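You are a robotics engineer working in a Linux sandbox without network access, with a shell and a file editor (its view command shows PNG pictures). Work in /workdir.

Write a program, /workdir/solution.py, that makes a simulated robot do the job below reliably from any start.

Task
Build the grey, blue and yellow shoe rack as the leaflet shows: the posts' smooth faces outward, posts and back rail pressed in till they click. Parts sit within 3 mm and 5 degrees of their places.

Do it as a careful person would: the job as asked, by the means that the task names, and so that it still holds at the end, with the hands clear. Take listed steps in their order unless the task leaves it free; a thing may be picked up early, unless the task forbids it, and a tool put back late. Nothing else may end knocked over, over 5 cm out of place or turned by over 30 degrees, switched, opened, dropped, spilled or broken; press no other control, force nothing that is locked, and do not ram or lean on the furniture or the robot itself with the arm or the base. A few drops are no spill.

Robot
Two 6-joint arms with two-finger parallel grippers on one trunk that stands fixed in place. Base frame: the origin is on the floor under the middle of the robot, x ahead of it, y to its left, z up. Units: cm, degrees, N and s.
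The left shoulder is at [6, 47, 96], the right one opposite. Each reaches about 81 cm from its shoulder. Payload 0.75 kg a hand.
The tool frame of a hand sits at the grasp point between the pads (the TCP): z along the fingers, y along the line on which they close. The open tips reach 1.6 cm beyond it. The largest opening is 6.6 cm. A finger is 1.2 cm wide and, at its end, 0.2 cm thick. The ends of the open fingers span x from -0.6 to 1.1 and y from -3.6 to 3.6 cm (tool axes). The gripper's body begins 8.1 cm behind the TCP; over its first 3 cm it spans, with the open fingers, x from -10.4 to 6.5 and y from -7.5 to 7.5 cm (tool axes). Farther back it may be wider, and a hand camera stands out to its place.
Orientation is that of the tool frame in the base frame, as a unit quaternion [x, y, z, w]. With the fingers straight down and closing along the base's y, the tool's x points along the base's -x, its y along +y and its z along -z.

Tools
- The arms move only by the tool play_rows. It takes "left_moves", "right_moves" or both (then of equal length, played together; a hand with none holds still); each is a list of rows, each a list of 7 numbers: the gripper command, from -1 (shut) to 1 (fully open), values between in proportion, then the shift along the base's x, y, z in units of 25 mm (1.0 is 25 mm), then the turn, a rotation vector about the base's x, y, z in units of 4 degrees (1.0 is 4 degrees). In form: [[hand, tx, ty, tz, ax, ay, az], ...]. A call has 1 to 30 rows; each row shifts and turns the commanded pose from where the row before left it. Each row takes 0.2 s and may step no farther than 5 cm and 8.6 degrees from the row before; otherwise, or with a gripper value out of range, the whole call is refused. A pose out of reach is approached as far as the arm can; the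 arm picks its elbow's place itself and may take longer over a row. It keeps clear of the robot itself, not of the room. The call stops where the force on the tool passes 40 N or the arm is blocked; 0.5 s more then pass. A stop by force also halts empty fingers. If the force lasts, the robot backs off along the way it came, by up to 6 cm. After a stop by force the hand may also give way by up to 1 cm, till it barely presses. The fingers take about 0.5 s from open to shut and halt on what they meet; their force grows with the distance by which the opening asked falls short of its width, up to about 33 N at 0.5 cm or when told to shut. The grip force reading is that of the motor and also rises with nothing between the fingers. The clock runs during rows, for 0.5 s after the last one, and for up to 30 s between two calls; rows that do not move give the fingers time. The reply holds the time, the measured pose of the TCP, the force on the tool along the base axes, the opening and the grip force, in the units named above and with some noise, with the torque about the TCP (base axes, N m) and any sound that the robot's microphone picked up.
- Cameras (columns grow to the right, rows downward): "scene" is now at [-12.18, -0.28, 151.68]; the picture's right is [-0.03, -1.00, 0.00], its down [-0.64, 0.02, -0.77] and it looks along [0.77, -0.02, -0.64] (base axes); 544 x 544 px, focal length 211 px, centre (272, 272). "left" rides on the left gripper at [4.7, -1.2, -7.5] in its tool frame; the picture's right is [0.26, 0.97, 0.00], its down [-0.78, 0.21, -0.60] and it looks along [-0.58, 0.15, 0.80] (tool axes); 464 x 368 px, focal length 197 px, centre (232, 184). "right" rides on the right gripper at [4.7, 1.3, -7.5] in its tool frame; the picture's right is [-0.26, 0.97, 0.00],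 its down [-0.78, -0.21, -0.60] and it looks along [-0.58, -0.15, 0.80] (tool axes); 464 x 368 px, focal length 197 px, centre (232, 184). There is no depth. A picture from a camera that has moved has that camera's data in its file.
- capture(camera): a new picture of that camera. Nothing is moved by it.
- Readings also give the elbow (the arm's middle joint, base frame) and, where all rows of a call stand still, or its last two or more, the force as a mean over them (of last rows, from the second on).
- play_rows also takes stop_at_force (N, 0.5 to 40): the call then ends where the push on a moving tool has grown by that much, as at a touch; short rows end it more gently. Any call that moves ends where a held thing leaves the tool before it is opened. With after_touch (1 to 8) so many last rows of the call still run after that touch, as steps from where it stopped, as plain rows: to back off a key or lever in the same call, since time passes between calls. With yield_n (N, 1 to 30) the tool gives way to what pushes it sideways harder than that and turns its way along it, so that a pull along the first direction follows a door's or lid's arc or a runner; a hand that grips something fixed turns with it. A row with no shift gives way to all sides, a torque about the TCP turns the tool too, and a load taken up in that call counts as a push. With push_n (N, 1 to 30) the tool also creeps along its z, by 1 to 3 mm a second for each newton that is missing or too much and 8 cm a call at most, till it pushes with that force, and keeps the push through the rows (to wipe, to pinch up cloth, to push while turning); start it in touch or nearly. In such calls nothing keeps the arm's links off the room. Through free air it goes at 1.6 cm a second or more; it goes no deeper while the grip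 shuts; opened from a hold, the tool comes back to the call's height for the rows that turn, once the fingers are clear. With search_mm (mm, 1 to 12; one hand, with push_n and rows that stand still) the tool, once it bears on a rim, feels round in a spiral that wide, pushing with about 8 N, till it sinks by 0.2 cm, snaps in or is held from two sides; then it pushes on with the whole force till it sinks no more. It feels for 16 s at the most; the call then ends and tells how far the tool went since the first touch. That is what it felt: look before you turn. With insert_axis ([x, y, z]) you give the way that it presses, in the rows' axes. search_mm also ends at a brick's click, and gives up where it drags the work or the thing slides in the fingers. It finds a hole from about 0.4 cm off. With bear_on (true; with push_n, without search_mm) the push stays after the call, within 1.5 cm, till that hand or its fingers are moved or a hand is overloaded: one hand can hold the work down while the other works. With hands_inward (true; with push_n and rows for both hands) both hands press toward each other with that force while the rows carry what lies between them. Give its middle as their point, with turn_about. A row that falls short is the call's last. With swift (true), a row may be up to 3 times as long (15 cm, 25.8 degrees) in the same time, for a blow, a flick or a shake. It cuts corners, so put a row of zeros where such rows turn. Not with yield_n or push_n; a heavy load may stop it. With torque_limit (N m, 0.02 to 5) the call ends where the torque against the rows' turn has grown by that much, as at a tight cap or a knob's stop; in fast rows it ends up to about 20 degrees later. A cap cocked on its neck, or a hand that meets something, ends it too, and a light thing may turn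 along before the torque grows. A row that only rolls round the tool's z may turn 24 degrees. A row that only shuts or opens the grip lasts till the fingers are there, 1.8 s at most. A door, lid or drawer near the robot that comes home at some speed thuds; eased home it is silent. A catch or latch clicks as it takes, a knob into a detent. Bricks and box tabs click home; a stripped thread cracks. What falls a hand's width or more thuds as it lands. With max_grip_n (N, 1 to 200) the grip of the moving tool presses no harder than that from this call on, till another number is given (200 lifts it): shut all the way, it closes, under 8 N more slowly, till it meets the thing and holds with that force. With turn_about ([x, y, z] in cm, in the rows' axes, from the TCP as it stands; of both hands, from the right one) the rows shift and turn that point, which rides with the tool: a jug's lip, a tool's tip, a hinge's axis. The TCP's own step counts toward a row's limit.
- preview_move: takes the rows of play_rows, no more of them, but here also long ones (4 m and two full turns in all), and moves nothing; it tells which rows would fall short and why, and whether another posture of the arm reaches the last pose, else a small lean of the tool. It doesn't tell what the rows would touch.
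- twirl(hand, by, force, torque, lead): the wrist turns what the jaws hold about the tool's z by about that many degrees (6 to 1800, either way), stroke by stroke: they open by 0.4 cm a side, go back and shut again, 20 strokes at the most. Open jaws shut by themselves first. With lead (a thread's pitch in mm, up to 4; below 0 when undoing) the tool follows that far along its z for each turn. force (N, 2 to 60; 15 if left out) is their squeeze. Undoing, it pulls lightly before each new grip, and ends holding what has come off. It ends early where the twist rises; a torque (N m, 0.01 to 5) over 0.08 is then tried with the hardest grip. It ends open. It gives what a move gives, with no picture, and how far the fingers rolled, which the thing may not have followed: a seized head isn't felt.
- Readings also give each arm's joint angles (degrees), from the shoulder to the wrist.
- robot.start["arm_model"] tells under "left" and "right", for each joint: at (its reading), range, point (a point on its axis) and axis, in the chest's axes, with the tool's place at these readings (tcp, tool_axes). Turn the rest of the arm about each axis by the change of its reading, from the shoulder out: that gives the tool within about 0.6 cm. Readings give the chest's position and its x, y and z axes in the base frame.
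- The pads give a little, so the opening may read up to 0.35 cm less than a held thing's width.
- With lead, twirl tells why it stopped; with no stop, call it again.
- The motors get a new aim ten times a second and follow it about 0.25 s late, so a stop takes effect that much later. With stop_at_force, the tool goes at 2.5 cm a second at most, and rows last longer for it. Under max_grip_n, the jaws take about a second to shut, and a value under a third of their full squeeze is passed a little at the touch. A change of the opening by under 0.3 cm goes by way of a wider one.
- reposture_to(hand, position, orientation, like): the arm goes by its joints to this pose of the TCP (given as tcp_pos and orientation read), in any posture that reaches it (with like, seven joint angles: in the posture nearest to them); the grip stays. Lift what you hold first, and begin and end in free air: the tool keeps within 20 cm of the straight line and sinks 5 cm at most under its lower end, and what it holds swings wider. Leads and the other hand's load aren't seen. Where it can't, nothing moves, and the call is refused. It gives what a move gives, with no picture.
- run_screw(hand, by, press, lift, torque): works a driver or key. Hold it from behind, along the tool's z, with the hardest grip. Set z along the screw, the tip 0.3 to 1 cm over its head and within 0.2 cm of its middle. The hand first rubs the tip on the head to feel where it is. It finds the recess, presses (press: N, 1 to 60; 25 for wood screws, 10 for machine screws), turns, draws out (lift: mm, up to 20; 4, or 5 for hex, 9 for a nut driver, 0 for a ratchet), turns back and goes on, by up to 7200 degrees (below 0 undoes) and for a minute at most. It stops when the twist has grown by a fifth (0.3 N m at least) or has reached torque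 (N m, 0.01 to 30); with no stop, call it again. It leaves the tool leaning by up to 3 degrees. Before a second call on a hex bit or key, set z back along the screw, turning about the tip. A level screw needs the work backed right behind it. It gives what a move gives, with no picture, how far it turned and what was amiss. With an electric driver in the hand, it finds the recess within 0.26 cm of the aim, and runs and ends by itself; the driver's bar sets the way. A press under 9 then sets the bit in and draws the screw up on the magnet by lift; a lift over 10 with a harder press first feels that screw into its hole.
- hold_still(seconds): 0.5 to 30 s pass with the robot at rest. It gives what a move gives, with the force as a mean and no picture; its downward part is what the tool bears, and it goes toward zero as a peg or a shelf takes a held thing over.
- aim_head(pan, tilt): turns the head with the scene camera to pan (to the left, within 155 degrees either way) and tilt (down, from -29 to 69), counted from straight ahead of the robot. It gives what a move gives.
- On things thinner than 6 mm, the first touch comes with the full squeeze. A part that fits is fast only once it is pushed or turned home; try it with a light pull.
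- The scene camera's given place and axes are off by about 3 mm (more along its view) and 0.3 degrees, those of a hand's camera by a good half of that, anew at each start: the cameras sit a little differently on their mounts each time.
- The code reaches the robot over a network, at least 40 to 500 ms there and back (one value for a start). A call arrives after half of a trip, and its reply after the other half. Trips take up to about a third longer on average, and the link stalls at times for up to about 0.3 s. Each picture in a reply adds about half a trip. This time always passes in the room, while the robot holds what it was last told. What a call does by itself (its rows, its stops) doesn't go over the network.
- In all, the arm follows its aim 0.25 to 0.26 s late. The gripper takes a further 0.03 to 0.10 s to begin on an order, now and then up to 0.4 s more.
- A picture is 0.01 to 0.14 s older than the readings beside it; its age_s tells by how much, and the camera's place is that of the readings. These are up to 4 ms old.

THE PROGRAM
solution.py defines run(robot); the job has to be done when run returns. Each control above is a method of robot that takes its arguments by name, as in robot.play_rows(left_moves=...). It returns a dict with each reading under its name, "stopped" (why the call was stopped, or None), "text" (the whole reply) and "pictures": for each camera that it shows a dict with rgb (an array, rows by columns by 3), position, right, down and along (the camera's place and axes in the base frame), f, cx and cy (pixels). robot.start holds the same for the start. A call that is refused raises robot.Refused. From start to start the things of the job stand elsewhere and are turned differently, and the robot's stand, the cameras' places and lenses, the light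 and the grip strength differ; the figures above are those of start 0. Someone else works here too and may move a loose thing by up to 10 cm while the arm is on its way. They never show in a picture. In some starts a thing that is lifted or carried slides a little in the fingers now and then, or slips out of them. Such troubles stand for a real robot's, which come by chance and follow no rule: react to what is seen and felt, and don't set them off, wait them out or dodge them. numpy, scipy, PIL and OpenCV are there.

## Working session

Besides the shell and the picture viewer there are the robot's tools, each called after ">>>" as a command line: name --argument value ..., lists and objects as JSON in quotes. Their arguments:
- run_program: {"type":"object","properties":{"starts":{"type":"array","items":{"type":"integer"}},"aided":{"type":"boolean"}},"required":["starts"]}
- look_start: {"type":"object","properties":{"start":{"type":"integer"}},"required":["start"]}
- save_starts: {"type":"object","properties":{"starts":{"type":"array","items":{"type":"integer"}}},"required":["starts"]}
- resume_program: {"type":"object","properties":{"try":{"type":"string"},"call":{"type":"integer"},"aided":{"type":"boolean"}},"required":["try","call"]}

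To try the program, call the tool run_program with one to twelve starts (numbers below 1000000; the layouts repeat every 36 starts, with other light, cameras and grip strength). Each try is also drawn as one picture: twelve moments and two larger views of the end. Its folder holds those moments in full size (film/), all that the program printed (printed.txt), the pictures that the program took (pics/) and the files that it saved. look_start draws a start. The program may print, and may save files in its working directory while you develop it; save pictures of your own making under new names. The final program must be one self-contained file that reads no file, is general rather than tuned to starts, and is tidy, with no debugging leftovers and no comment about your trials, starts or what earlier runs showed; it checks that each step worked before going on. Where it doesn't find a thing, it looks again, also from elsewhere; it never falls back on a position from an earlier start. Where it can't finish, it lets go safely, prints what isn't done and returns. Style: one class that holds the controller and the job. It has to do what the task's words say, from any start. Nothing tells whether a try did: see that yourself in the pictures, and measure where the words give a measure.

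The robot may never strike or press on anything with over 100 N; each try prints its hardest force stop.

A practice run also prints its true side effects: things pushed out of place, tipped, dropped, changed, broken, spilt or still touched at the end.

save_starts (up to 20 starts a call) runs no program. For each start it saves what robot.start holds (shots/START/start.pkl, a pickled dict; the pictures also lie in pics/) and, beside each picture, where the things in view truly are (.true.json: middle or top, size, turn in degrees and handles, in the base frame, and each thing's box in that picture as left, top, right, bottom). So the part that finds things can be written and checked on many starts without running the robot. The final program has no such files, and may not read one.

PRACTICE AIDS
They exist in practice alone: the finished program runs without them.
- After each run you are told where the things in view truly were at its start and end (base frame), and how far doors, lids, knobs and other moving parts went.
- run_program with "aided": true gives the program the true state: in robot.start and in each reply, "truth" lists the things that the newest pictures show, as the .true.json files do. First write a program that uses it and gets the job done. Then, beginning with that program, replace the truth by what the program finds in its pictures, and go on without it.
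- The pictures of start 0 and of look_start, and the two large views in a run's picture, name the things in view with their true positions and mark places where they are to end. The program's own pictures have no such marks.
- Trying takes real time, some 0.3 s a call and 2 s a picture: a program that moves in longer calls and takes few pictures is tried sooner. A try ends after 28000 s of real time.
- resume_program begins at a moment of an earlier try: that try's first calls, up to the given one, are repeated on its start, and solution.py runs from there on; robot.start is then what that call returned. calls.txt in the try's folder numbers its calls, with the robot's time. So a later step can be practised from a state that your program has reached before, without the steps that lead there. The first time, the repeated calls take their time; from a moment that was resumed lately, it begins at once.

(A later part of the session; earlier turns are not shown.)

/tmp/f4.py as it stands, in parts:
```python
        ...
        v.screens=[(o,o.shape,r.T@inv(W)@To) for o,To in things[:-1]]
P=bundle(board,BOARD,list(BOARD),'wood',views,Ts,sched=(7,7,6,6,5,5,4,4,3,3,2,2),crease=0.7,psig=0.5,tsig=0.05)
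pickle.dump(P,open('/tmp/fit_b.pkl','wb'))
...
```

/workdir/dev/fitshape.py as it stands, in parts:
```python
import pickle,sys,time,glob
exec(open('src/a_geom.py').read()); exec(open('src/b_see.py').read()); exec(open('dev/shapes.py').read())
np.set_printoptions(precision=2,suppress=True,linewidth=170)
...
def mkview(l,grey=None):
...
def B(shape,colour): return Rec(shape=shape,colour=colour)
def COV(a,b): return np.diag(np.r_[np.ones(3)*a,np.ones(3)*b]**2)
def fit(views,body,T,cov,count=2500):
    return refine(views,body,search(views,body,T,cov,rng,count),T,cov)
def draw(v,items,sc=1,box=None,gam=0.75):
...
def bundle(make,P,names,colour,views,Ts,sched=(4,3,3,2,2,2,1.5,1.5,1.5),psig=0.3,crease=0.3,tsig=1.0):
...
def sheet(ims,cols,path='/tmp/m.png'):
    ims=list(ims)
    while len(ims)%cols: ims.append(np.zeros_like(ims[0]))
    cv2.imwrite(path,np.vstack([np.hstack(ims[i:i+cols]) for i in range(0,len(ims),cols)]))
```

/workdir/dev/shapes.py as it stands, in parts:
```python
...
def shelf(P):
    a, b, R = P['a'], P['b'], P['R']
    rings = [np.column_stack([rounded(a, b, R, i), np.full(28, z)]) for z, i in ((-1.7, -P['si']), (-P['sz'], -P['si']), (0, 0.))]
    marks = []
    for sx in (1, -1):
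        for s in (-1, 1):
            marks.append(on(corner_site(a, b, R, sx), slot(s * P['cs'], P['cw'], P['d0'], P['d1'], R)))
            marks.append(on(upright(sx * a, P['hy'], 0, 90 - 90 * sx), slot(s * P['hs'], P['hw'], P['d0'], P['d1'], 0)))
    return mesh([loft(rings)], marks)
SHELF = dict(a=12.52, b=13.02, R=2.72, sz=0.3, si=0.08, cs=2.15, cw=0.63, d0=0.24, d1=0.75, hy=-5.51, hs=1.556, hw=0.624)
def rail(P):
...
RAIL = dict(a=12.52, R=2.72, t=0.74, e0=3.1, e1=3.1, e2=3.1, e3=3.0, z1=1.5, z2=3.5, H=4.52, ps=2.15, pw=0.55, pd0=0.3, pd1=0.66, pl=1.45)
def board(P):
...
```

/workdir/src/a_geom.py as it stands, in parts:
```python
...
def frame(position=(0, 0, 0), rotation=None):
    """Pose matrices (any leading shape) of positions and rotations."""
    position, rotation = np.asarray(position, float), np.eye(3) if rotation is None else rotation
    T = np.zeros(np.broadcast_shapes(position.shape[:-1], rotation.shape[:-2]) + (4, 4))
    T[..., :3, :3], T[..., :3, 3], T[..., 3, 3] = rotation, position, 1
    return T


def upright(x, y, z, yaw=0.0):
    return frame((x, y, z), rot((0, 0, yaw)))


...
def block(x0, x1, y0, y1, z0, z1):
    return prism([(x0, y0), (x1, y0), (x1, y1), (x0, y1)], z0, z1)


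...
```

View /tmp/m.png

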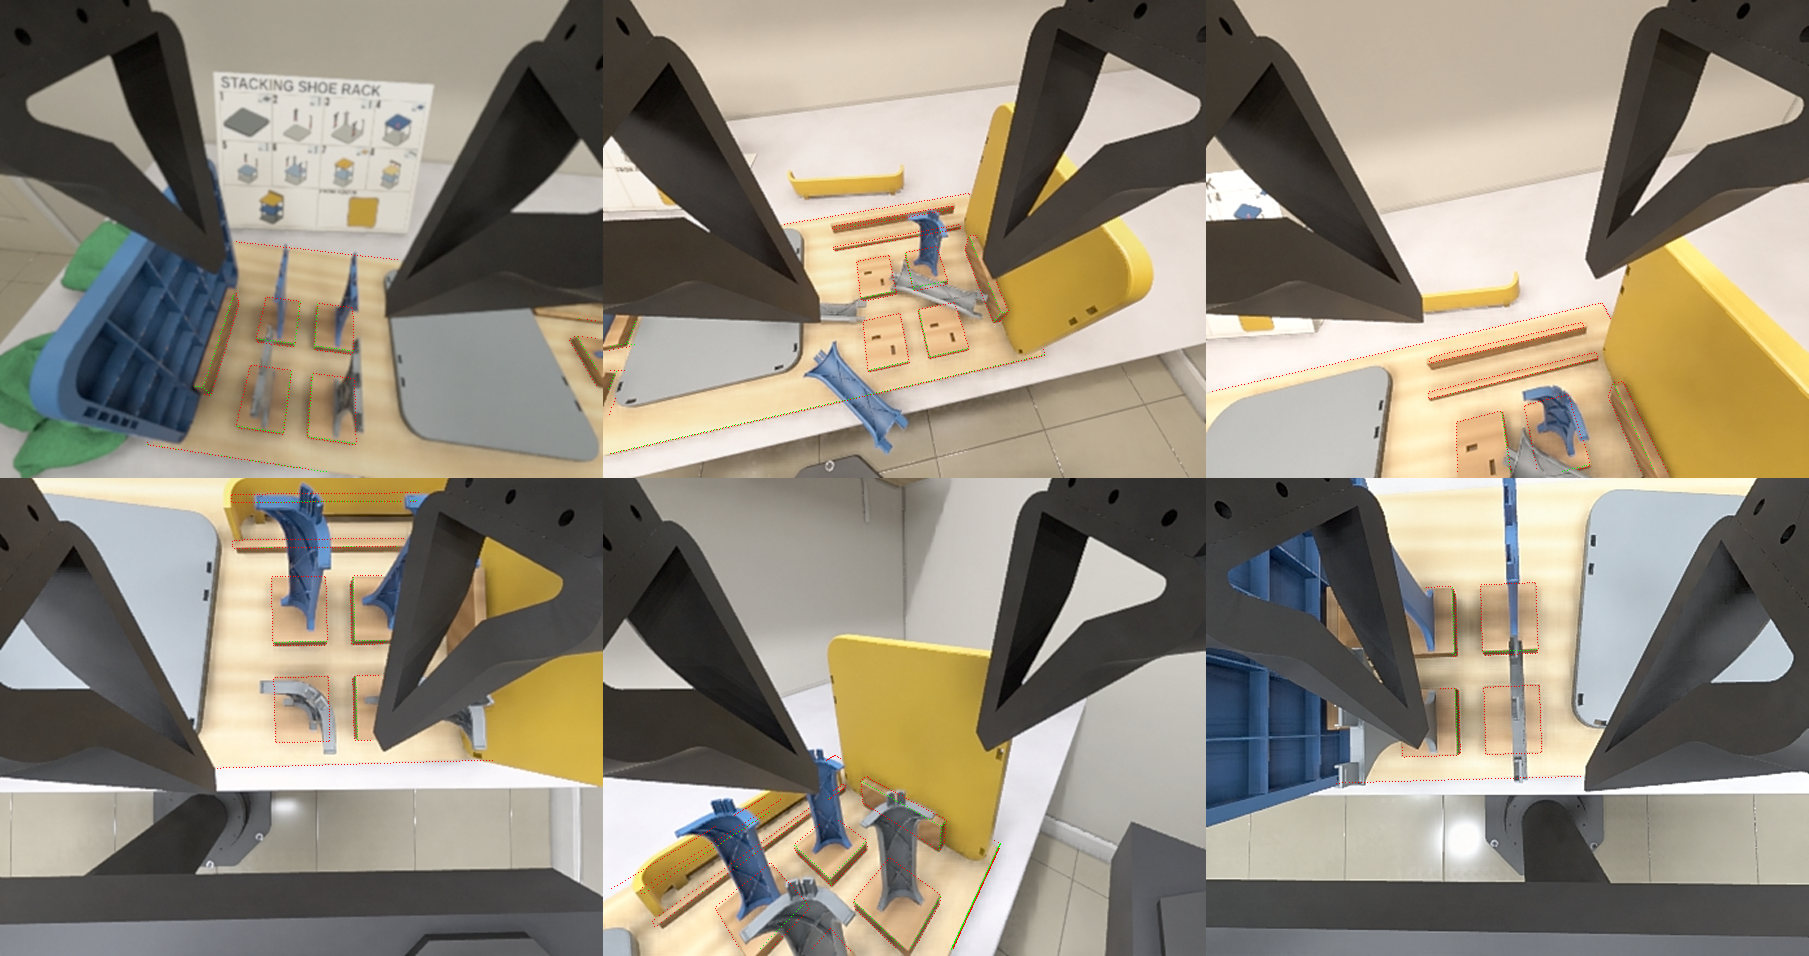

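```bash
cd /workdir; python3 - <<'E'
s=open('dev/shapes.py').read()
s=s.replace("""    for s in (-1, 1):
        x = sorted([P['rx'] + s * P['r0'], P['rx'] + s * P['r1']]); pieces.append(block(x[0], x[1], P['ry'] - P['ra'], P['ry'] + P['ra'], 0, P['rh']))
""","""    for k in 'nf': pieces.append(block(P[k + '0'], P[k + '1'], P['ry'] - P['ra'], P['ry'] + P['ra'], 0, P[k + 'h']))
""")
s+="BOARD = dict(sx=-10.5, sy=21.4, sa=3.6, sb=3, sh=1.6, cx=-10.5, cy=-20.9, ca=3.6, cb=3, by=40.4, yy=-40.6, g0=1.1, g1=2.4, hx=-4, ha=7, hh=4.8, n0=7.3,n1=8.3,nh=1.2,f0=12.2,f1=13.2,fh=2.0, ry=-26.4, ra=12.6)\n"
open('dev/shapes.py','w').write(s)
E
cat >> /tmp/f4.py <<'E'
sheet([draw(views[i],[(B(board(P),'wood'),Ts[i])],2)[y:y+400,x:x+600] for i,x,y in ((8,200,330),(16,250,0))],2,'/tmp/m1.png')
E
sed -i 's/sched=(7,7,6,6,5,5,4,4,3,3,2,2)/sched=(4,4,4,3,3,3,3,2,2)/' /tmp/f4.py; python3 /tmp/f4.py | tail -1
cat > /tmp/f5.py <<'E'
exec(open('dev/fitshape.py').read())
L=pickle.load(open('runs/006_start3/log.pkl','rb'))
P=dict(SHELF); views=[];Ts=[]
for i in (0,1,5,6,7,8,10,13):
    v=mkview(L[i],np.array([160,174,182.])); r=fit([v],B(shelf(P),'grey'),upright(45,-10,76.6,84),COV(1,2)); views.append(v); Ts.append(r.T); print('%.2f'%r.support,end=' ')
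P=bundle(shelf,P,[k for k in P if k not in 'ab'],'grey',views,Ts,crease=0.5)
views=[];Ts=[]
RP=dict(RAIL)
for run,idx in (('013_start34',(2,3)),('013_start3',(2,3)),('013_start10',(2,3)),('013_start0',(1,)),('013_start8',(2,3)),('013_start7',(2,3)),('013_start1',(2,3)),('006_start3',(1,3,4,9))):
    L=pickle.load(open(f'runs/{run}/log.pkl','rb'))
    tr={t['name']:t for l in L for t in l[2].get('truth',[])} if run[:3]=='013' else tr3
    if run=='013_start3': tr3=tr
    b=tr['yellow back rail']; W=upright(*b['centre'],b['yaw'])@frame((0,1.85,-1.53))
    for i in idx:
        v=mkview(L[i]); r=fit([v],B(rail(RP),'yellow'),W,COV(1.2,2)); print('%.2f'%r.support,end=' ')
        if r.support>0.4: views.append(v); Ts.append(r.T)
RP=bundle(rail,RP,['e0','e1','e2','e3','H','t','pl'],'yellow',views,Ts,crease=0.5)
cv2.imwrite('/tmp/m2.png',cv2.resize(cv2.imread('/tmp/m1.png'),None,fx=1,fy=1))
sheet([draw(v,[(B(rail(RP),'yellow'),T)],2.5,(450,260)) for v,T in zip(views,Ts)][:16],4)
a=cv2.imread('/tmp/m.png'); b=cv2.imread('/tmp/m1.png'); cv2.imwrite('/tmp/m.png',np.vstack([a,np.pad(b,((0,0),(0,600),(0,0)))]))
E
python3 /tmp/f5.py
```

```text
sx=-10.456(7) sy=21.455(10) sa=3.606(4) sb=2.973(4) sh=1.511(12) cx=-10.461(5) cy=-20.912(8) ca=3.618(4) cb=2.998(3) by=40.222(15) yy=-40.461(10) g0=1.004(12) g1=2.197(10) hx=-3.918(12) ha=6.993(10) hh=4.646(19) n0=7.957(8) n1=8.935(14) nh=-0.008(17) f0=12.108(13) f1=12.982(18) fh=2.484(24) ry=-26.711(51) ra=12.927(50)
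0.70 0.97 0.87 0.90 0.90 0.91 0.72 0.98 rms 0.194 inl 0.85
R=2.814(19) sz=0.300(150) si=-0.223(9) cs=2.040(15) cw=0.630(9) d0=0.145(6) d1=0.666(5) hy=-5.488(30) hs=1.618(10) hw=0.653(8)
0.78 0.94 0.71 0.95 0.86 0.61 0.95 0.80 0.81 0.77 0.55 0.66 0.70 0.59 0.95 0.81 0.60 rms 0.163 inl 0.89
e0=3.044(32) e1=2.997(44) e2=3.011(44) e3=3.047(32) H=4.336(30) t=0.718(7) pl=1.504(37)
```

View /tmp/m.png

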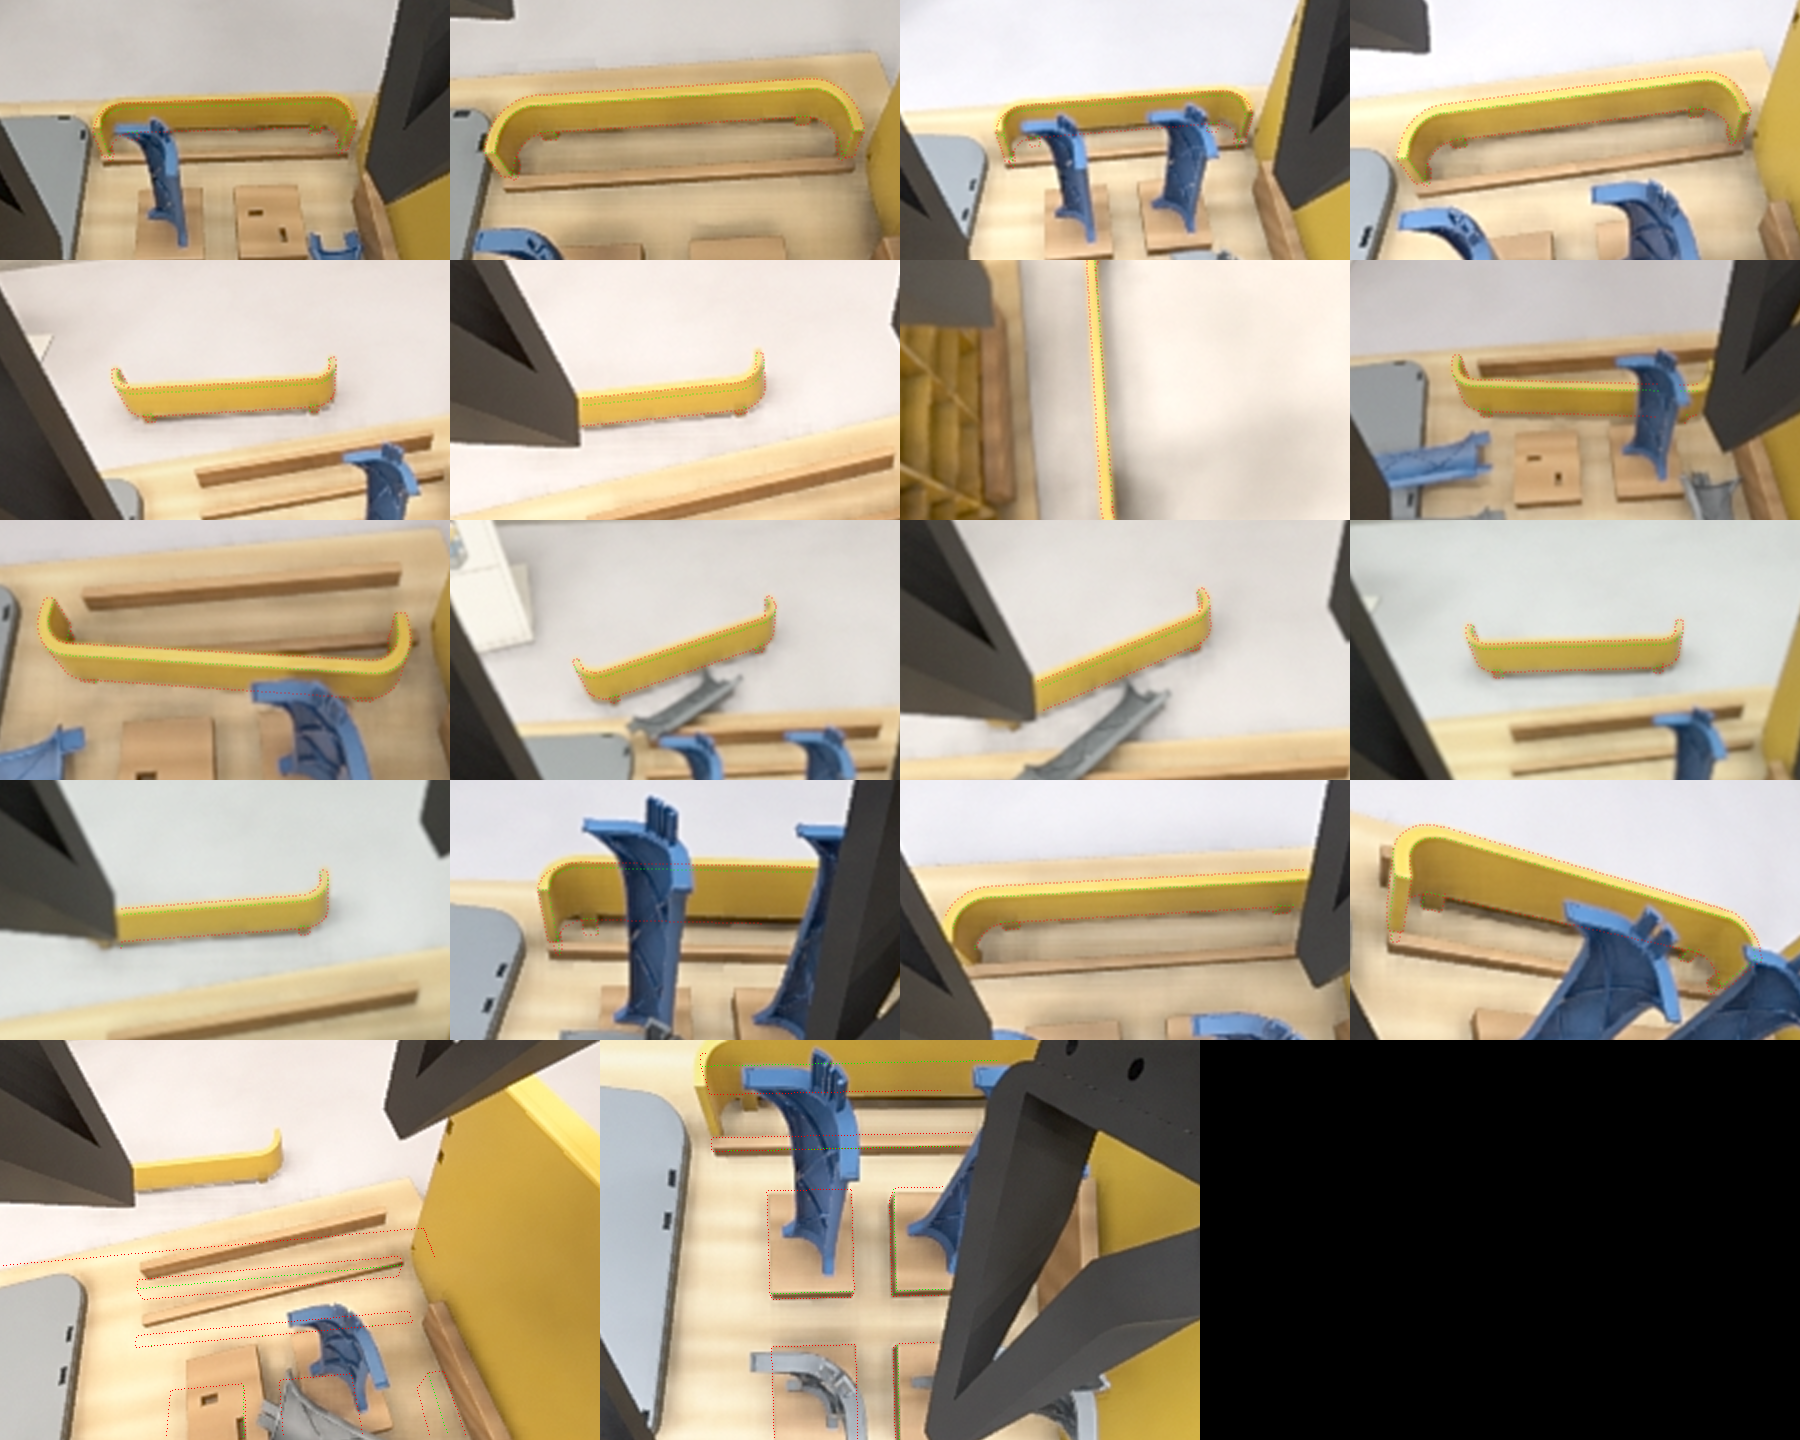

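```bash
cd /workdir; ls -la . src dev | head -80; cat src/a_geom.py
```

```text
.:
total 40
drwxr-xr-x  8 agent agent 4096 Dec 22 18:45 .
drwxr-xr-x 22 root  root  4096 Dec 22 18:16 ..
drwxr-xr-x  2 agent agent 4096 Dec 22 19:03 dev
drwxr-xr-x  2 agent agent 4096 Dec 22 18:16 pics
drwxr-xr-x 25 agent agent 4096 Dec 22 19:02 runs
drwxr-xr-x 36 agent agent 4096 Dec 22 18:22 shots
-rw-r--r--  1 agent agent 7184 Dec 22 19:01 solution.py
drwxr-xr-x  2 agent agent 4096 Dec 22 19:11 src
drwxr-xr-x  3 agent agent 4096 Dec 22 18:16 start0

dev:
total 72
drwxr-xr-x 2 agent agent 4096 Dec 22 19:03 .
drwxr-xr-x 8 agent agent 4096 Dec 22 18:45 ..
-rw-r--r-- 1 agent agent 5740 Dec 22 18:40 base.py
-rw-r--r-- 1 agent agent  792 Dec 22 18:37 crop.py
-rw-r--r-- 1 agent agent 1060 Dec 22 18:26 e1.py
-rw-r--r-- 1 agent agent 1492 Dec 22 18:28 e2.py
-rw-r--r-- 1 agent agent 1255 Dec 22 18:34 e3.py
-rw-r--r-- 1 agent agent 1607 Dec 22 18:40 e4.py
-rw-r--r-- 1 agent agent 2022 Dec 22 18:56 e5.py
-rw-r--r-- 1 agent agent 1444 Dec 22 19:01 e6.py
-rw-r--r-- 1 agent agent 1259 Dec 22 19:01 fake.py
-rw-r--r-- 1 agent agent 3940 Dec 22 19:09 fitshape.py
-rw-r--r-- 1 agent agent  920 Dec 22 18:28 kin.py
-rw-r--r-- 1 agent agent  800 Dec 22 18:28 mont.py
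-rw-r--r-- 1 agent agent 5888 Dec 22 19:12 shapes.py
-rw-r--r-- 1 agent agent  577 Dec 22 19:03 surv.py

src:
total 36
drwxr-xr-x 2 agent agent  4096 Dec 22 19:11 .
drwxr-xr-x 8 agent agent  4096 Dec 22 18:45 ..
-rw-r--r-- 1 agent agent  4634 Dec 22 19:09 a_geom.py
-rw-r--r-- 1 agent agent 13067 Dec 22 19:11 b_see.py
-rw-r--r-- 1 agent agent  2748 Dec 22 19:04 c_arm.py
from types import SimpleNamespace as Rec

import cv2
import numpy as np
from scipy.spatial.transform import Rotation

EX, EY, EZ = np.eye(3)


# ---------------------------------------------------------------- poses

def rot(vector):
    """Rotation matrix of a rotation vector in degrees."""
    return cv2.Rodrigues(np.radians(np.asarray(vector, float)))[0]


def rotvec(matrix):
    return Rotation.from_matrix(matrix[:3, :3]).as_rotvec(degrees=True)


def frame(position=(0, 0, 0), rotation=None):
    """Pose matrices (any leading shape) of positions and rotations."""
    position, rotation = np.asarray(position, float), np.eye(3) if rotation is None else rotation
    T = np.zeros(np.broadcast_shapes(position.shape[:-1], rotation.shape[:-2]) + (4, 4))
    T[..., :3, :3], T[..., :3, 3], T[..., 3, 3] = rotation, position, 1
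    return T


def upright(x, y, z, yaw=0.0):
    return frame((x, y, z), rot((0, 0, yaw)))


def inv(T):
    back = np.swapaxes(T[..., :3, :3], -1, -2)
    return frame(-(back @ T[..., :3, 3:])[..., 0], back)


def apply(T, points):
    """Points moved by a pose; a stack of poses gives a stack of point sets."""
    shift = T[:3, 3] if T.ndim == 2 else T[..., None, :3, 3]
    return np.asarray(points, float) @ np.swapaxes(T[..., :3, :3], -1, -2) + shift


def moved(T, shift=(0, 0, 0), turn=(0, 0, 0), about=None):
    """T shifted and turned along the base axes; the turn is about its origin or the given point."""
    pivot = T[:3, 3] if about is None else np.asarray(about, float)
    R = rot(turn)
    return frame(pivot + R @ (T[:3, 3] - pivot) + shift, R @ T[:3, :3])


def gap(A, B):
    """Shift (cm) and turn (degrees) that take pose A to pose B, in the base axes."""
    return B[:3, 3] - A[:3, 3], rotvec(B[:3, :3] @ A[:3, :3].T)


def norm(v):
    return np.linalg.norm(v, axis=-1)


def unit(v):
    v = np.asarray(v, float)
    return v / np.maximum(norm(v), 1e-12)[..., None]


def yaw_of(T):
    return np.degrees(np.arctan2(T[1, 0] - T[0, 1], T[0, 0] + T[1, 1]))


def tilt_of(T):
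    return np.degrees(np.arccos(np.clip(T[2, 2], -1, 1)))


def wrap(angle):
    return (angle + 180) % 360 - 180


# ---------------------------------------------------------------- meshes

def loft(rings):
    """Closed surface through a stack of rings; ring points i and -1-i face each other."""
    rings = np.asarray(rings, float)
    n, m = rings.shape[:2]
    faces = []
    for k in range(n - 1):
        for i in range(m):
            a, b = k * m + i, k * m + (i + 1) % m
            faces += [(a, b, b + m), (a, b + m, a + m)]
    top = (n - 1) * m
    for i in range(m // 2 - 1):
        a, b, c, d = i, i + 1, m - 2 - i, m - 1 - i
        faces += [(a, c, b), (a, d, c), (top + a, top + b, top + c), (top + a, top + c, top + d)]
    V, F = rings.reshape(-1, 3), np.array(faces)
    if np.einsum('ij,ij', V[F[:, 0]], np.cross(V[F[:, 1]], V[F[:, 2]])) < 0:
        F = F[:, ::-1]
    return V, F


def prism(outline, z0, z1):
    return loft([[(x, y, z) for x, y in outline] for z in (z0, z1)])


def block(x0, x1, y0, y1, z0, z1):
    return prism([(x0, y0), (x1, y0), (x1, y1), (x0, y1)], z0, z1)


def mesh(pieces, marks=()):
    """Triangles with their edges; marks are outlines of dark openings, counter-clockwise from outside."""
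    starts = np.cumsum([0] + [len(v) for v, _ in pieces])
    V = np.vstack([v for v, _ in pieces])
    F = np.vstack([f + s for (_, f), s in zip(pieces, starts)])
    N = unit(np.cross(V[F[:, 1]] - V[F[:, 0]], V[F[:, 2]] - V[F[:, 0]]))
    owner = {(a, b): k for k, f in enumerate(F.tolist()) for a, b in zip(f, f[1:] + f[:1])}
    E = np.array([(a, b, k, owner[b, a]) for (a, b), k in owner.items() if a < b])
    left, right = N[E[:, 2]], N[E[:, 3]]
    bend = np.sum(left * right, 1)
    convex = np.sum(np.cross(left, right) * (V[E[:, 1]] - V[E[:, 0]]), 1) > 0
    keep = convex & (bend < 0.99999)
    ends, left, right, sharp = V[E[keep, :2]], left[keep], right[keep], bend[keep] < 0.6
    index = E[keep, :2]
    is_mark = np.zeros(len(ends), bool)
    for outline in marks:
        P = np.asarray(outline, float)
        up = np.tile(unit(np.cross(P[1] - P[0], P[2] - P[1])), (len(P), 1))
        ids = len(V) + np.arange(len(P))
        V = np.vstack([V, P])
        index = np.vstack([index, np.column_stack([ids, np.roll(ids, -1)])])
        left, right = np.vstack([left, up]), np.vstack([right, up])
        sharp, is_mark = np.append(sharp, [True] * len(P)), np.append(is_mark, [True] * len(P))
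    return Rec(V=V, F=F, N=N, index=index, left=left, right=right, sharp=sharp, mark=is_mark,
               middle=(V.min(0) + V.max(0)) / 2)
```

```bash
cd /workdir; cat src/b_see.py; cat src/c_arm.py
```

```text
# ---------------------------------------------------------------- pictures

def ramp(value, low, high):
    return np.clip((value - low) / (high - low), 0, 1)


def make_view(picture, grey):
    """A picture prepared for fitting; grey is the plastic's colour as this camera sees it."""
    rgb = picture['rgb'].astype(np.float32)
    axes = np.linalg.svd(np.column_stack([picture['right'], picture['down'], picture['along']]))
    view = Rec(rgb=rgb, image=np.sqrt(rgb / 255), f=picture['f'], centre=np.array([picture['cx'], picture['cy']]) - 0.5,
               T=frame(picture['position'], axes[0] @ axes[2]), size=np.array(rgb.shape[1::-1]),
               free=np.ones(rgb.shape[:2], np.float32), screens=[])
    paint(view, grey)
    return view


def paint(view, grey):
    """Work out for every pixel how well it matches each of the kit's colours."""
    red, green, blue = (np.log(cv2.GaussianBlur(view.rgb, (0, 0), 0.7) + 3) - np.log(grey + 3)).transpose(2, 0, 1)
    cool, fresh = blue - red, 2 * green - red - blue
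    is_blue = ramp(cool, 0.25, 0.5)
    is_yellow = ramp(-cool, 0.65, 0.95) * ramp(fresh, 0.3, 0.5)
    is_grey = ramp(cool - 0.15 * np.maximum(green, -0.4), -0.12, -0.03) * (1 - is_blue) * ramp(-fresh, -0.5, -0.3) * ramp(green, -2.0, -1.5)
    is_wood = ramp(-cool, 0.25, 0.36) * (1 - is_yellow) * ramp(green, -1.0, -0.7) * ramp(fresh, -0.1, 0.0)
    dark = ramp(cv2.dilate(green, np.ones((9, 9))) - green, 0.2, 0.6)
    colours = {'blue': is_blue, 'yellow': is_yellow, 'grey': is_grey, 'wood': is_wood, 'hole': dark}
    view.colours = {name: value.astype(np.float32) for name, value in colours.items()}
    view.cache = {}


def blurred(view, name, scale):
    """A colour map, or the stack of edge maps for eight directions, smoothed over so many pixels."""
    if (name, scale) not in view.cache:
        if name != 'edges':
            maps = cv2.GaussianBlur(view.colours[name] * view.free, (0, 0), scale)
        elif scale:
            maps = cv2.GaussianBlur(blurred(view, name, 0), (0, 0), scale) * (1 + scale) ** 0.7
        else:
            smooth = cv2.GaussianBlur(view.image, (0, 0), 0.8)
            gx, gy = cv2.Sobel(smooth, -1, 1, 0) / 8, cv2.Sobel(smooth, -1, 0, 1) / 8
            xx, xy, yy = [np.einsum('ijk,ijk->ij', a, b) for a, b in ((gx, gx), (gx, gy), (gy, gy))]
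            strength = np.sqrt(xx + yy)
            thin = strength / (0.012 + cv2.dilate(strength, np.ones((5, 5))))
            weight = thin ** 2 * view.free / np.maximum(np.hypot(xx - yy, 2 * xy), 1e-9)
            angle = np.arange(8) * np.pi / 4
            turns = np.array([np.cos(angle), np.sin(angle)], np.float32)
            maps = np.maximum(np.dstack([(xx - yy) * weight, 2 * xy * weight]) @ turns, 0) ** 2
        view.cache[name, scale] = maps
    return view.cache[name, scale]


def pixels(view, points):
    """Picture coordinates of points given in the camera's frame."""
    return points[..., :2] / np.maximum(points[..., 2:], 0.05) * view.f + view.centre


def lookup(image, uv):
    shape = uv.shape[:-1]
    if not uv.size:
        return np.zeros(shape + image.shape[2:], np.float32)
    grid = np.clip(uv, -9, 9999).astype(np.float32).reshape(-1, shape[-1], 2)
    return cv2.remap(image, grid, None, cv2.INTER_LINEAR, borderMode=cv2.BORDER_REPLICATE).reshape(shape + image.shape[2:])


def inside(view, uv, margin=4):
    return np.all((uv > margin) & (uv < view.size - 1 - margin), -1)


def select(samples, keep):
    return Rec(**{name: value[keep] for name, value in vars(samples).items()})


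def depth_at(view, shape, T, uv):
    """Depth of a mesh (at pose T in the base frame) along the rays through the pixels; inf where they miss it."""
    depth = np.full(len(uv), np.inf)
    T = inv(view.T) @ T
    X, some = apply(T, shape.V), np.arange(len(uv))
    if X[:, 2].min() > 0.5:
        corners = pixels(view, X)
        some = np.flatnonzero(np.all((uv >= corners.min(0)) & (uv <= corners.max(0)), 1))
    if not len(some) or X[:, 2].max() < 0:
        return depth
    tri, normal = X[shape.F], shape.N @ T[:3, :3].T
    offset = np.sum(normal * tri[:, 0], 1)
    keep = (offset < 0) & (tri[:, :, 2].max(1) > 0)
    tri, normal, offset = tri[keep], normal[keep], offset[keep]
    rays = np.column_stack([(uv[some] - view.centre) / view.f, np.ones(len(some))]).astype(np.float32)
    sides = np.cross(np.roll(tri, -1, 1), tri).astype(np.float32)
    i, k = np.nonzero((rays @ sides[:, 0].T >= 0) & (rays @ sides[:, 1].T >= 0) & (rays @ sides[:, 2].T >= 0))
    np.minimum.at(depth, some[i], offset[k] / np.minimum(np.sum(rays[i] * normal[k], 1), -1e-9))
    return depth


def in_sight(view, X, uv, skip=None):
    """Which points (in the camera's frame, at the pixels uv) no other known thing hides."""
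    seen = inside(view, uv) & (X[:, 2] > 2) & (lookup(view.free, uv) > 0.9)
    for owner, shape, T in view.screens:
        if owner is not skip or owner is None:
            some = np.flatnonzero(seen)
            seen[some] = depth_at(view, shape, T, uv[some]) > X[some, 2] - 0.4
    return seen


RIM, CREASE, HOLE = range(3)


def outline(view, body, T, spacing):
    """Points along those edges of a body at pose T that the view shows."""
    shape, C = body.shape, inv(view.T) @ T
    eye = inv(C)[:3, 3]
    A, B = shape.V[shape.index[:, 0]], shape.V[shape.index[:, 1]]
    front_l, front_r = np.sum((eye - A) * shape.left, 1) > 0, np.sum((eye - A) * shape.right, 1) > 0
    rim = front_l != front_r
    a, b = apply(C, A), apply(C, B)
    edges = np.flatnonzero((rim | (shape.sharp & front_l)) & (np.maximum(a[:, 2], b[:, 2]) > 2))
    a, b = a[edges], b[edges]
    length = norm(np.cross(b - a, unit(a + b))) * view.f / np.maximum((a[:, 2] + b[:, 2]) / 2, 5)
    length *= np.where(shape.mark[edges], max(1.0, spacing / 1.5), 1)
    count = np.diff(np.floor(np.r_[0, np.cumsum(length)] / spacing + 0.5)).astype(int)
    edge = np.repeat(edges, count)
    t = (np.arange(count.sum()) - np.repeat(np.cumsum(count) - count, count) + 0.5) / np.repeat(count, count)
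    samples = Rec(point=A[edge] + t[:, None] * (B - A)[edge], edge=edge, t=t,
                  along=unit(B - A)[edge] * np.where(front_l[edge], 1, -1)[:, None],
                  kind=np.where(shape.mark[edge], HOLE, np.where(rim[edge], RIM, CREASE)))
    X, uv, normal, _ = placed(view, T, samples, np.zeros(3))
    seen = in_sight(view, X, uv + 2 * normal, body) & inside(view, uv) & (lookup(view.free, uv - 2 * normal) > 0.9)
    some = np.flatnonzero(seen)
    beside = uv + 0.3 * normal * (samples.kind == RIM)[:, None]
    seen[some] = depth_at(view, shape, T, beside[some]) > X[some, 2] * 0.99 - 0.1
    return select(samples, seen)


def placed(view, T, samples, pivot):
    """Camera coordinates, pixels and outward normals of outline points, and how the points move along
    those normals as the body shifts (cm) and turns (degrees) about the pivot."""
    C = inv(view.T) @ T
    X = apply(C, samples.point)
    uv = pixels(view, X)
    tangent = unit(pixels(view, X + 0.01 * samples.along @ C[:3, :3].T) - uv)
    normal = np.column_stack([-tangent[:, 1], tangent[:, 0]])
    depth = np.maximum(X[:, 2:], 0.5)
    pull = np.column_stack([normal, -np.sum(normal * X[:, :2], 1) / depth[:, 0]]) * view.f / depth @ view.T[:3, :3].T
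    return X, uv, normal, np.hstack([pull, np.radians(np.cross(apply(T, samples.point) - pivot, pull))])


def measure(view, colour, kind, uv, normal, reach):
    """Offset along the normal to the best edge within reach of each point, and the trust put in it."""
    offsets = np.arange(-reach - 2, reach + 2.01, 0.5)
    line, aside = uv[:, None] + offsets[:, None] * normal[:, None], normal[:, None, ::-1] * (1, -1)
    middle, flank_a, flank_b = (lookup(view.image, line + k * aside) for k in (0, 1, -1))
    profile = (middle + flank_a + flank_b) / 3
    step = profile[:, 2:] - profile[:, :-2]
    strength = norm(step)
    peak = (strength[:, 3:-3] >= strength[:, 4:-2]) & (strength[:, 3:-3] >= strength[:, 2:-4])
    match = lookup(view.colours[colour], line)
    fitting = np.where((kind == RIM)[:, None], 0.35 + 0.65 * match[:, :-8] * (1 - 0.5 * match[:, 8:]), 0.7)
    fitting = np.where((kind == HOLE)[:, None], step[:, 3:-3].sum(-1) > 0, fitting)
    skew = norm(flank_a - flank_b)[:, 4:-4] / 2
    value = ramp(strength[:, 3:-3] - skew, 0.008, 0.05) * peak * fitting
    k = (value * np.exp(-(offsets[4:-4] / reach) ** 2)).argmax(1)
    i = np.arange(len(k))
    a, b, c = strength[i, k + 2], strength[i, k + 3], strength[i, k + 4]
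    return offsets[k + 4] + np.clip(0.25 * (a - c) / np.minimum(a - 2 * b + c, -1e-6), -0.3, 0.3), value[i, k]


def stirred(T, twists, pivot):
    """Poses that come of T by twists (shift in cm, turn in degrees about the pivot, base axes)."""
    R = Rotation.from_rotvec(twists[..., 3:], degrees=True).as_matrix()
    return frame(pivot + twists[..., :3] + R @ (T[:3, 3] - pivot), R @ T[:3, :3])


def twist_to(T, goal, pivot):
    R = goal[:3, :3] @ T[:3, :3].T
    return np.r_[goal[:3, 3] - pivot - R @ (T[:3, 3] - pivot), rotvec(R)]


def search(views, body, T, cov, rng, count=2500):
    """The pose within the spread cov about T whose outline and colour match the views best."""
    pivot = apply(T, body.shape.middle)
    sets, slopes = [], []
    for view in views:
        samples = outline(view, body, T, 3)
        keep = np.flatnonzero(samples.kind != CREASE)
        samples = select(samples, rng.permutation(keep)[:180 // min(len(views), 2)])
        if len(samples.kind) >= 8:
            _, _, normal, slope = placed(view, T, samples, pivot)
            sets.append((view, samples, normal))
            slopes.append(slope)
    if not sets:
        return T
    slope = np.vstack(slopes)
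    sight, prior = slope.T @ slope / len(slope), np.linalg.inv(cov)
    blur = np.sqrt(np.trace(sight @ cov))
    cloud = rng.normal(size=(count, 6)) @ np.linalg.cholesky(cov).T * rng.uniform(0.5, 1.5, (count, 1))
    cloud[0] = 0
    for scale in [s for s in (6, 4, 3, 2, 1.4, 1, 1) if s <= max(blur / 2.2, 1)]:
        poses = stirred(T, cloud, pivot)
        score = -0.004 * np.sum(cloud @ prior * cloud, 1)
        for view, samples, normal in sets:
            C = (inv(view.T) @ poses).astype(np.float32)
            X = samples.point.astype(np.float32) @ np.swapaxes(C[:, :3, :3], 1, 2) + C[:, None, :3, 3]
            uv = np.clip(pixels(view, X), 0, view.size - 1).astype(np.float32)
            rim, out = samples.kind == RIM, (normal * (scale + 0.6)).astype(np.float32)
            colour = blurred(view, body.colour, 0.7 * scale)
            score += (lookup(colour, uv[:, rim] - out[rim]) - 0.8 * lookup(colour, uv[:, rim] + out[rim])).sum(1) / len(slope)
            score += 1.5 * lookup(blurred(view, 'hole', scale), uv[:, ~rim]).sum(1) / len(slope)
            turn = np.round(np.arctan2(normal[:, 1], normal[:, 0]) * 8 / np.pi).astype(int) % 8
            cell = (uv + 0.5).astype(np.int32)
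            score += 1.5 * blurred(view, 'edges', 0.8 * scale)[cell[..., 1], cell[..., 0], turn].sum(1) / len(slope)
        best = cloud[np.argsort(-score)[:20]]
        step = np.linalg.cholesky(np.linalg.inv(3 * prior + 5 * sight / scale ** 2))
        cloud = np.vstack([best, np.repeat(best, 45, 0) + rng.normal(size=(900, 6)) @ step.T * rng.uniform(0.3, 1.6, (900, 1))])
    return stirred(T, best[0], pivot)


def refine(views, body, T, expected, cov, reaches=(3, 2.5, 2, 1.5)):
    """Least-squares fit of the outline to the views' edges, starting at T, with the prior (expected, cov).
    Gives the pose, what the pictures alone know of it, and the share of the outline that found its edge."""
    pivot, prior = apply(expected, body.shape.middle), np.linalg.inv(cov)
    sets = [(view, outline(view, body, T, 2.5)) for view in views]
    sets = [(view, samples) for view, samples in sets if len(samples.kind) >= 8]
    if not sets:
        return Rec(T=T, info=np.zeros((6, 6)), support=0.0, count=0)
    kind = np.concatenate([samples.kind for _, samples in sets])
    for reach in reaches:
        rows = []
        for view, samples in sets:
            _, uv, normal, slope = placed(view, T, samples, pivot)
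            rows.append((slope, *measure(view, body.colour, samples.kind, uv, normal, reach)))
        slope, offset, trust = map(np.concatenate, zip(*rows))
        start, change = twist_to(expected, T, pivot), np.zeros(6)
        # Neighbouring points err alike, so a long outline counts for less than its number of points.
        base = trust * np.where(kind == CREASE, 0.3, 1) / (0.7 + 0.004 * trust.sum())
        for _ in range(4):
            weight = base / (1 + ((offset - slope @ change) / (0.4 * reach)) ** 2) ** 2
            info = (slope * weight[:, None]).T @ slope
            change = np.linalg.solve(info + prior, slope.T @ (weight * offset) - prior @ start)
        T = stirred(T, change, pivot)
    hit = (np.abs(offset - slope @ change) < 1) * ramp(trust, 0, 0.3)
    main = kind != CREASE
    return Rec(T=T, info=info, support=hit[main].sum() / max(main.sum(), 1), count=main.sum())


# ---------------------------------------------------------------- the arms

SIDES = {'left': -1, 'right': 1}
UPPER, FORE, HAND = np.array([5.95, 0, 30.0]), 30.0, 19.98
# The wrist is kept bent to one side, so that every tool pose has one posture.
LOW = np.array([-80, -75, 42, -172, 12, -172.0])
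HIGH = np.array([115, 68, 168, 172, 122, 172.0])


def other(hand):
    return 'left' if hand == 'right' else 'right'


def shoulder(hand):
    return np.array([6.0, -47.0 * SIDES[hand], 96.0])


def spin(axis, angle):
    """Rotation matrices about a coordinate axis for an array of angles in degrees."""
    angle = np.radians(angle)
    R = np.zeros(np.shape(angle) + (3, 3))
    i, j = (axis + 1) % 3, (axis + 2) % 3
    R[..., axis, axis] = 1
    R[..., i, i] = R[..., j, j] = np.cos(angle)
    R[..., j, i] = np.sin(angle)
    R[..., i, j] = -R[..., j, i]
    return R


def links(hand, q):
    """Joint axes, joint places, elbow, wrist and tool pose for joint angles (any leading shape)."""
    q, s = np.asarray(q, float), SIDES[hand]
    waist = spin(2, s * q[..., 0])
    upper = waist @ spin(1, q[..., 1])
    fore = upper @ spin(1, q[..., 2])
    rolled = fore @ spin(2, s * q[..., 3])
    tool = rolled @ spin(1, q[..., 4]) @ spin(2, s * q[..., 5])
    elbow = shoulder(hand) + upper @ UPPER
    wrist = elbow + FORE * fore[..., 2]
    base = np.broadcast_to(shoulder(hand), elbow.shape)
    axes = np.stack([s * waist[..., 2], waist[..., 1], waist[..., 1], s * fore[..., 2], rolled[..., 1], s * tool[..., 2]], -2)
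    places = np.stack([base, base, elbow, wrist, wrist, wrist], -2)
    return Rec(axes=axes, places=places, elbow=elbow, wrist=wrist, T=frame(wrist + HAND * tool[..., 2], tool))


def joints_for(hand, T):
    """Joint angles for tool poses (any leading shape); see slack for whether they can be taken."""
    s, R = SIDES[hand], T[..., :3, :3]
    w = T[..., :3, 3] - HAND * R[..., 2] - shoulder(hand)
    upper, offset = norm(UPPER), np.arctan2(UPPER[0], UPPER[2])
    bend = np.arccos(np.clip((norm(w) ** 2 - upper ** 2 - FORE ** 2) / (2 * upper * FORE), -1, 1))
    waist = np.degrees(np.arctan2(w[..., 1], w[..., 0]))
    lift = np.arctan2(norm(w[..., :2]), w[..., 2]) - np.arctan2(FORE * np.sin(bend), upper + FORE * np.cos(bend))
    M = np.swapaxes(spin(2, waist) @ spin(1, np.degrees(lift + bend)), -1, -2) @ R
    rest = np.degrees([lift - offset, bend + offset, s * np.arctan2(M[..., 1, 2], M[..., 0, 2]),
                       np.arccos(np.clip(M[..., 2, 2], -1, 1)), s * np.arctan2(M[..., 2, 1], -M[..., 2, 0])])
    return np.stack([s * waist, *rest], -1)


def slack(q):
    """Degrees left to the nearest limit; below zero the posture is out of reach."""
    return np.minimum(q - LOW, HIGH - q).min(-1)
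```

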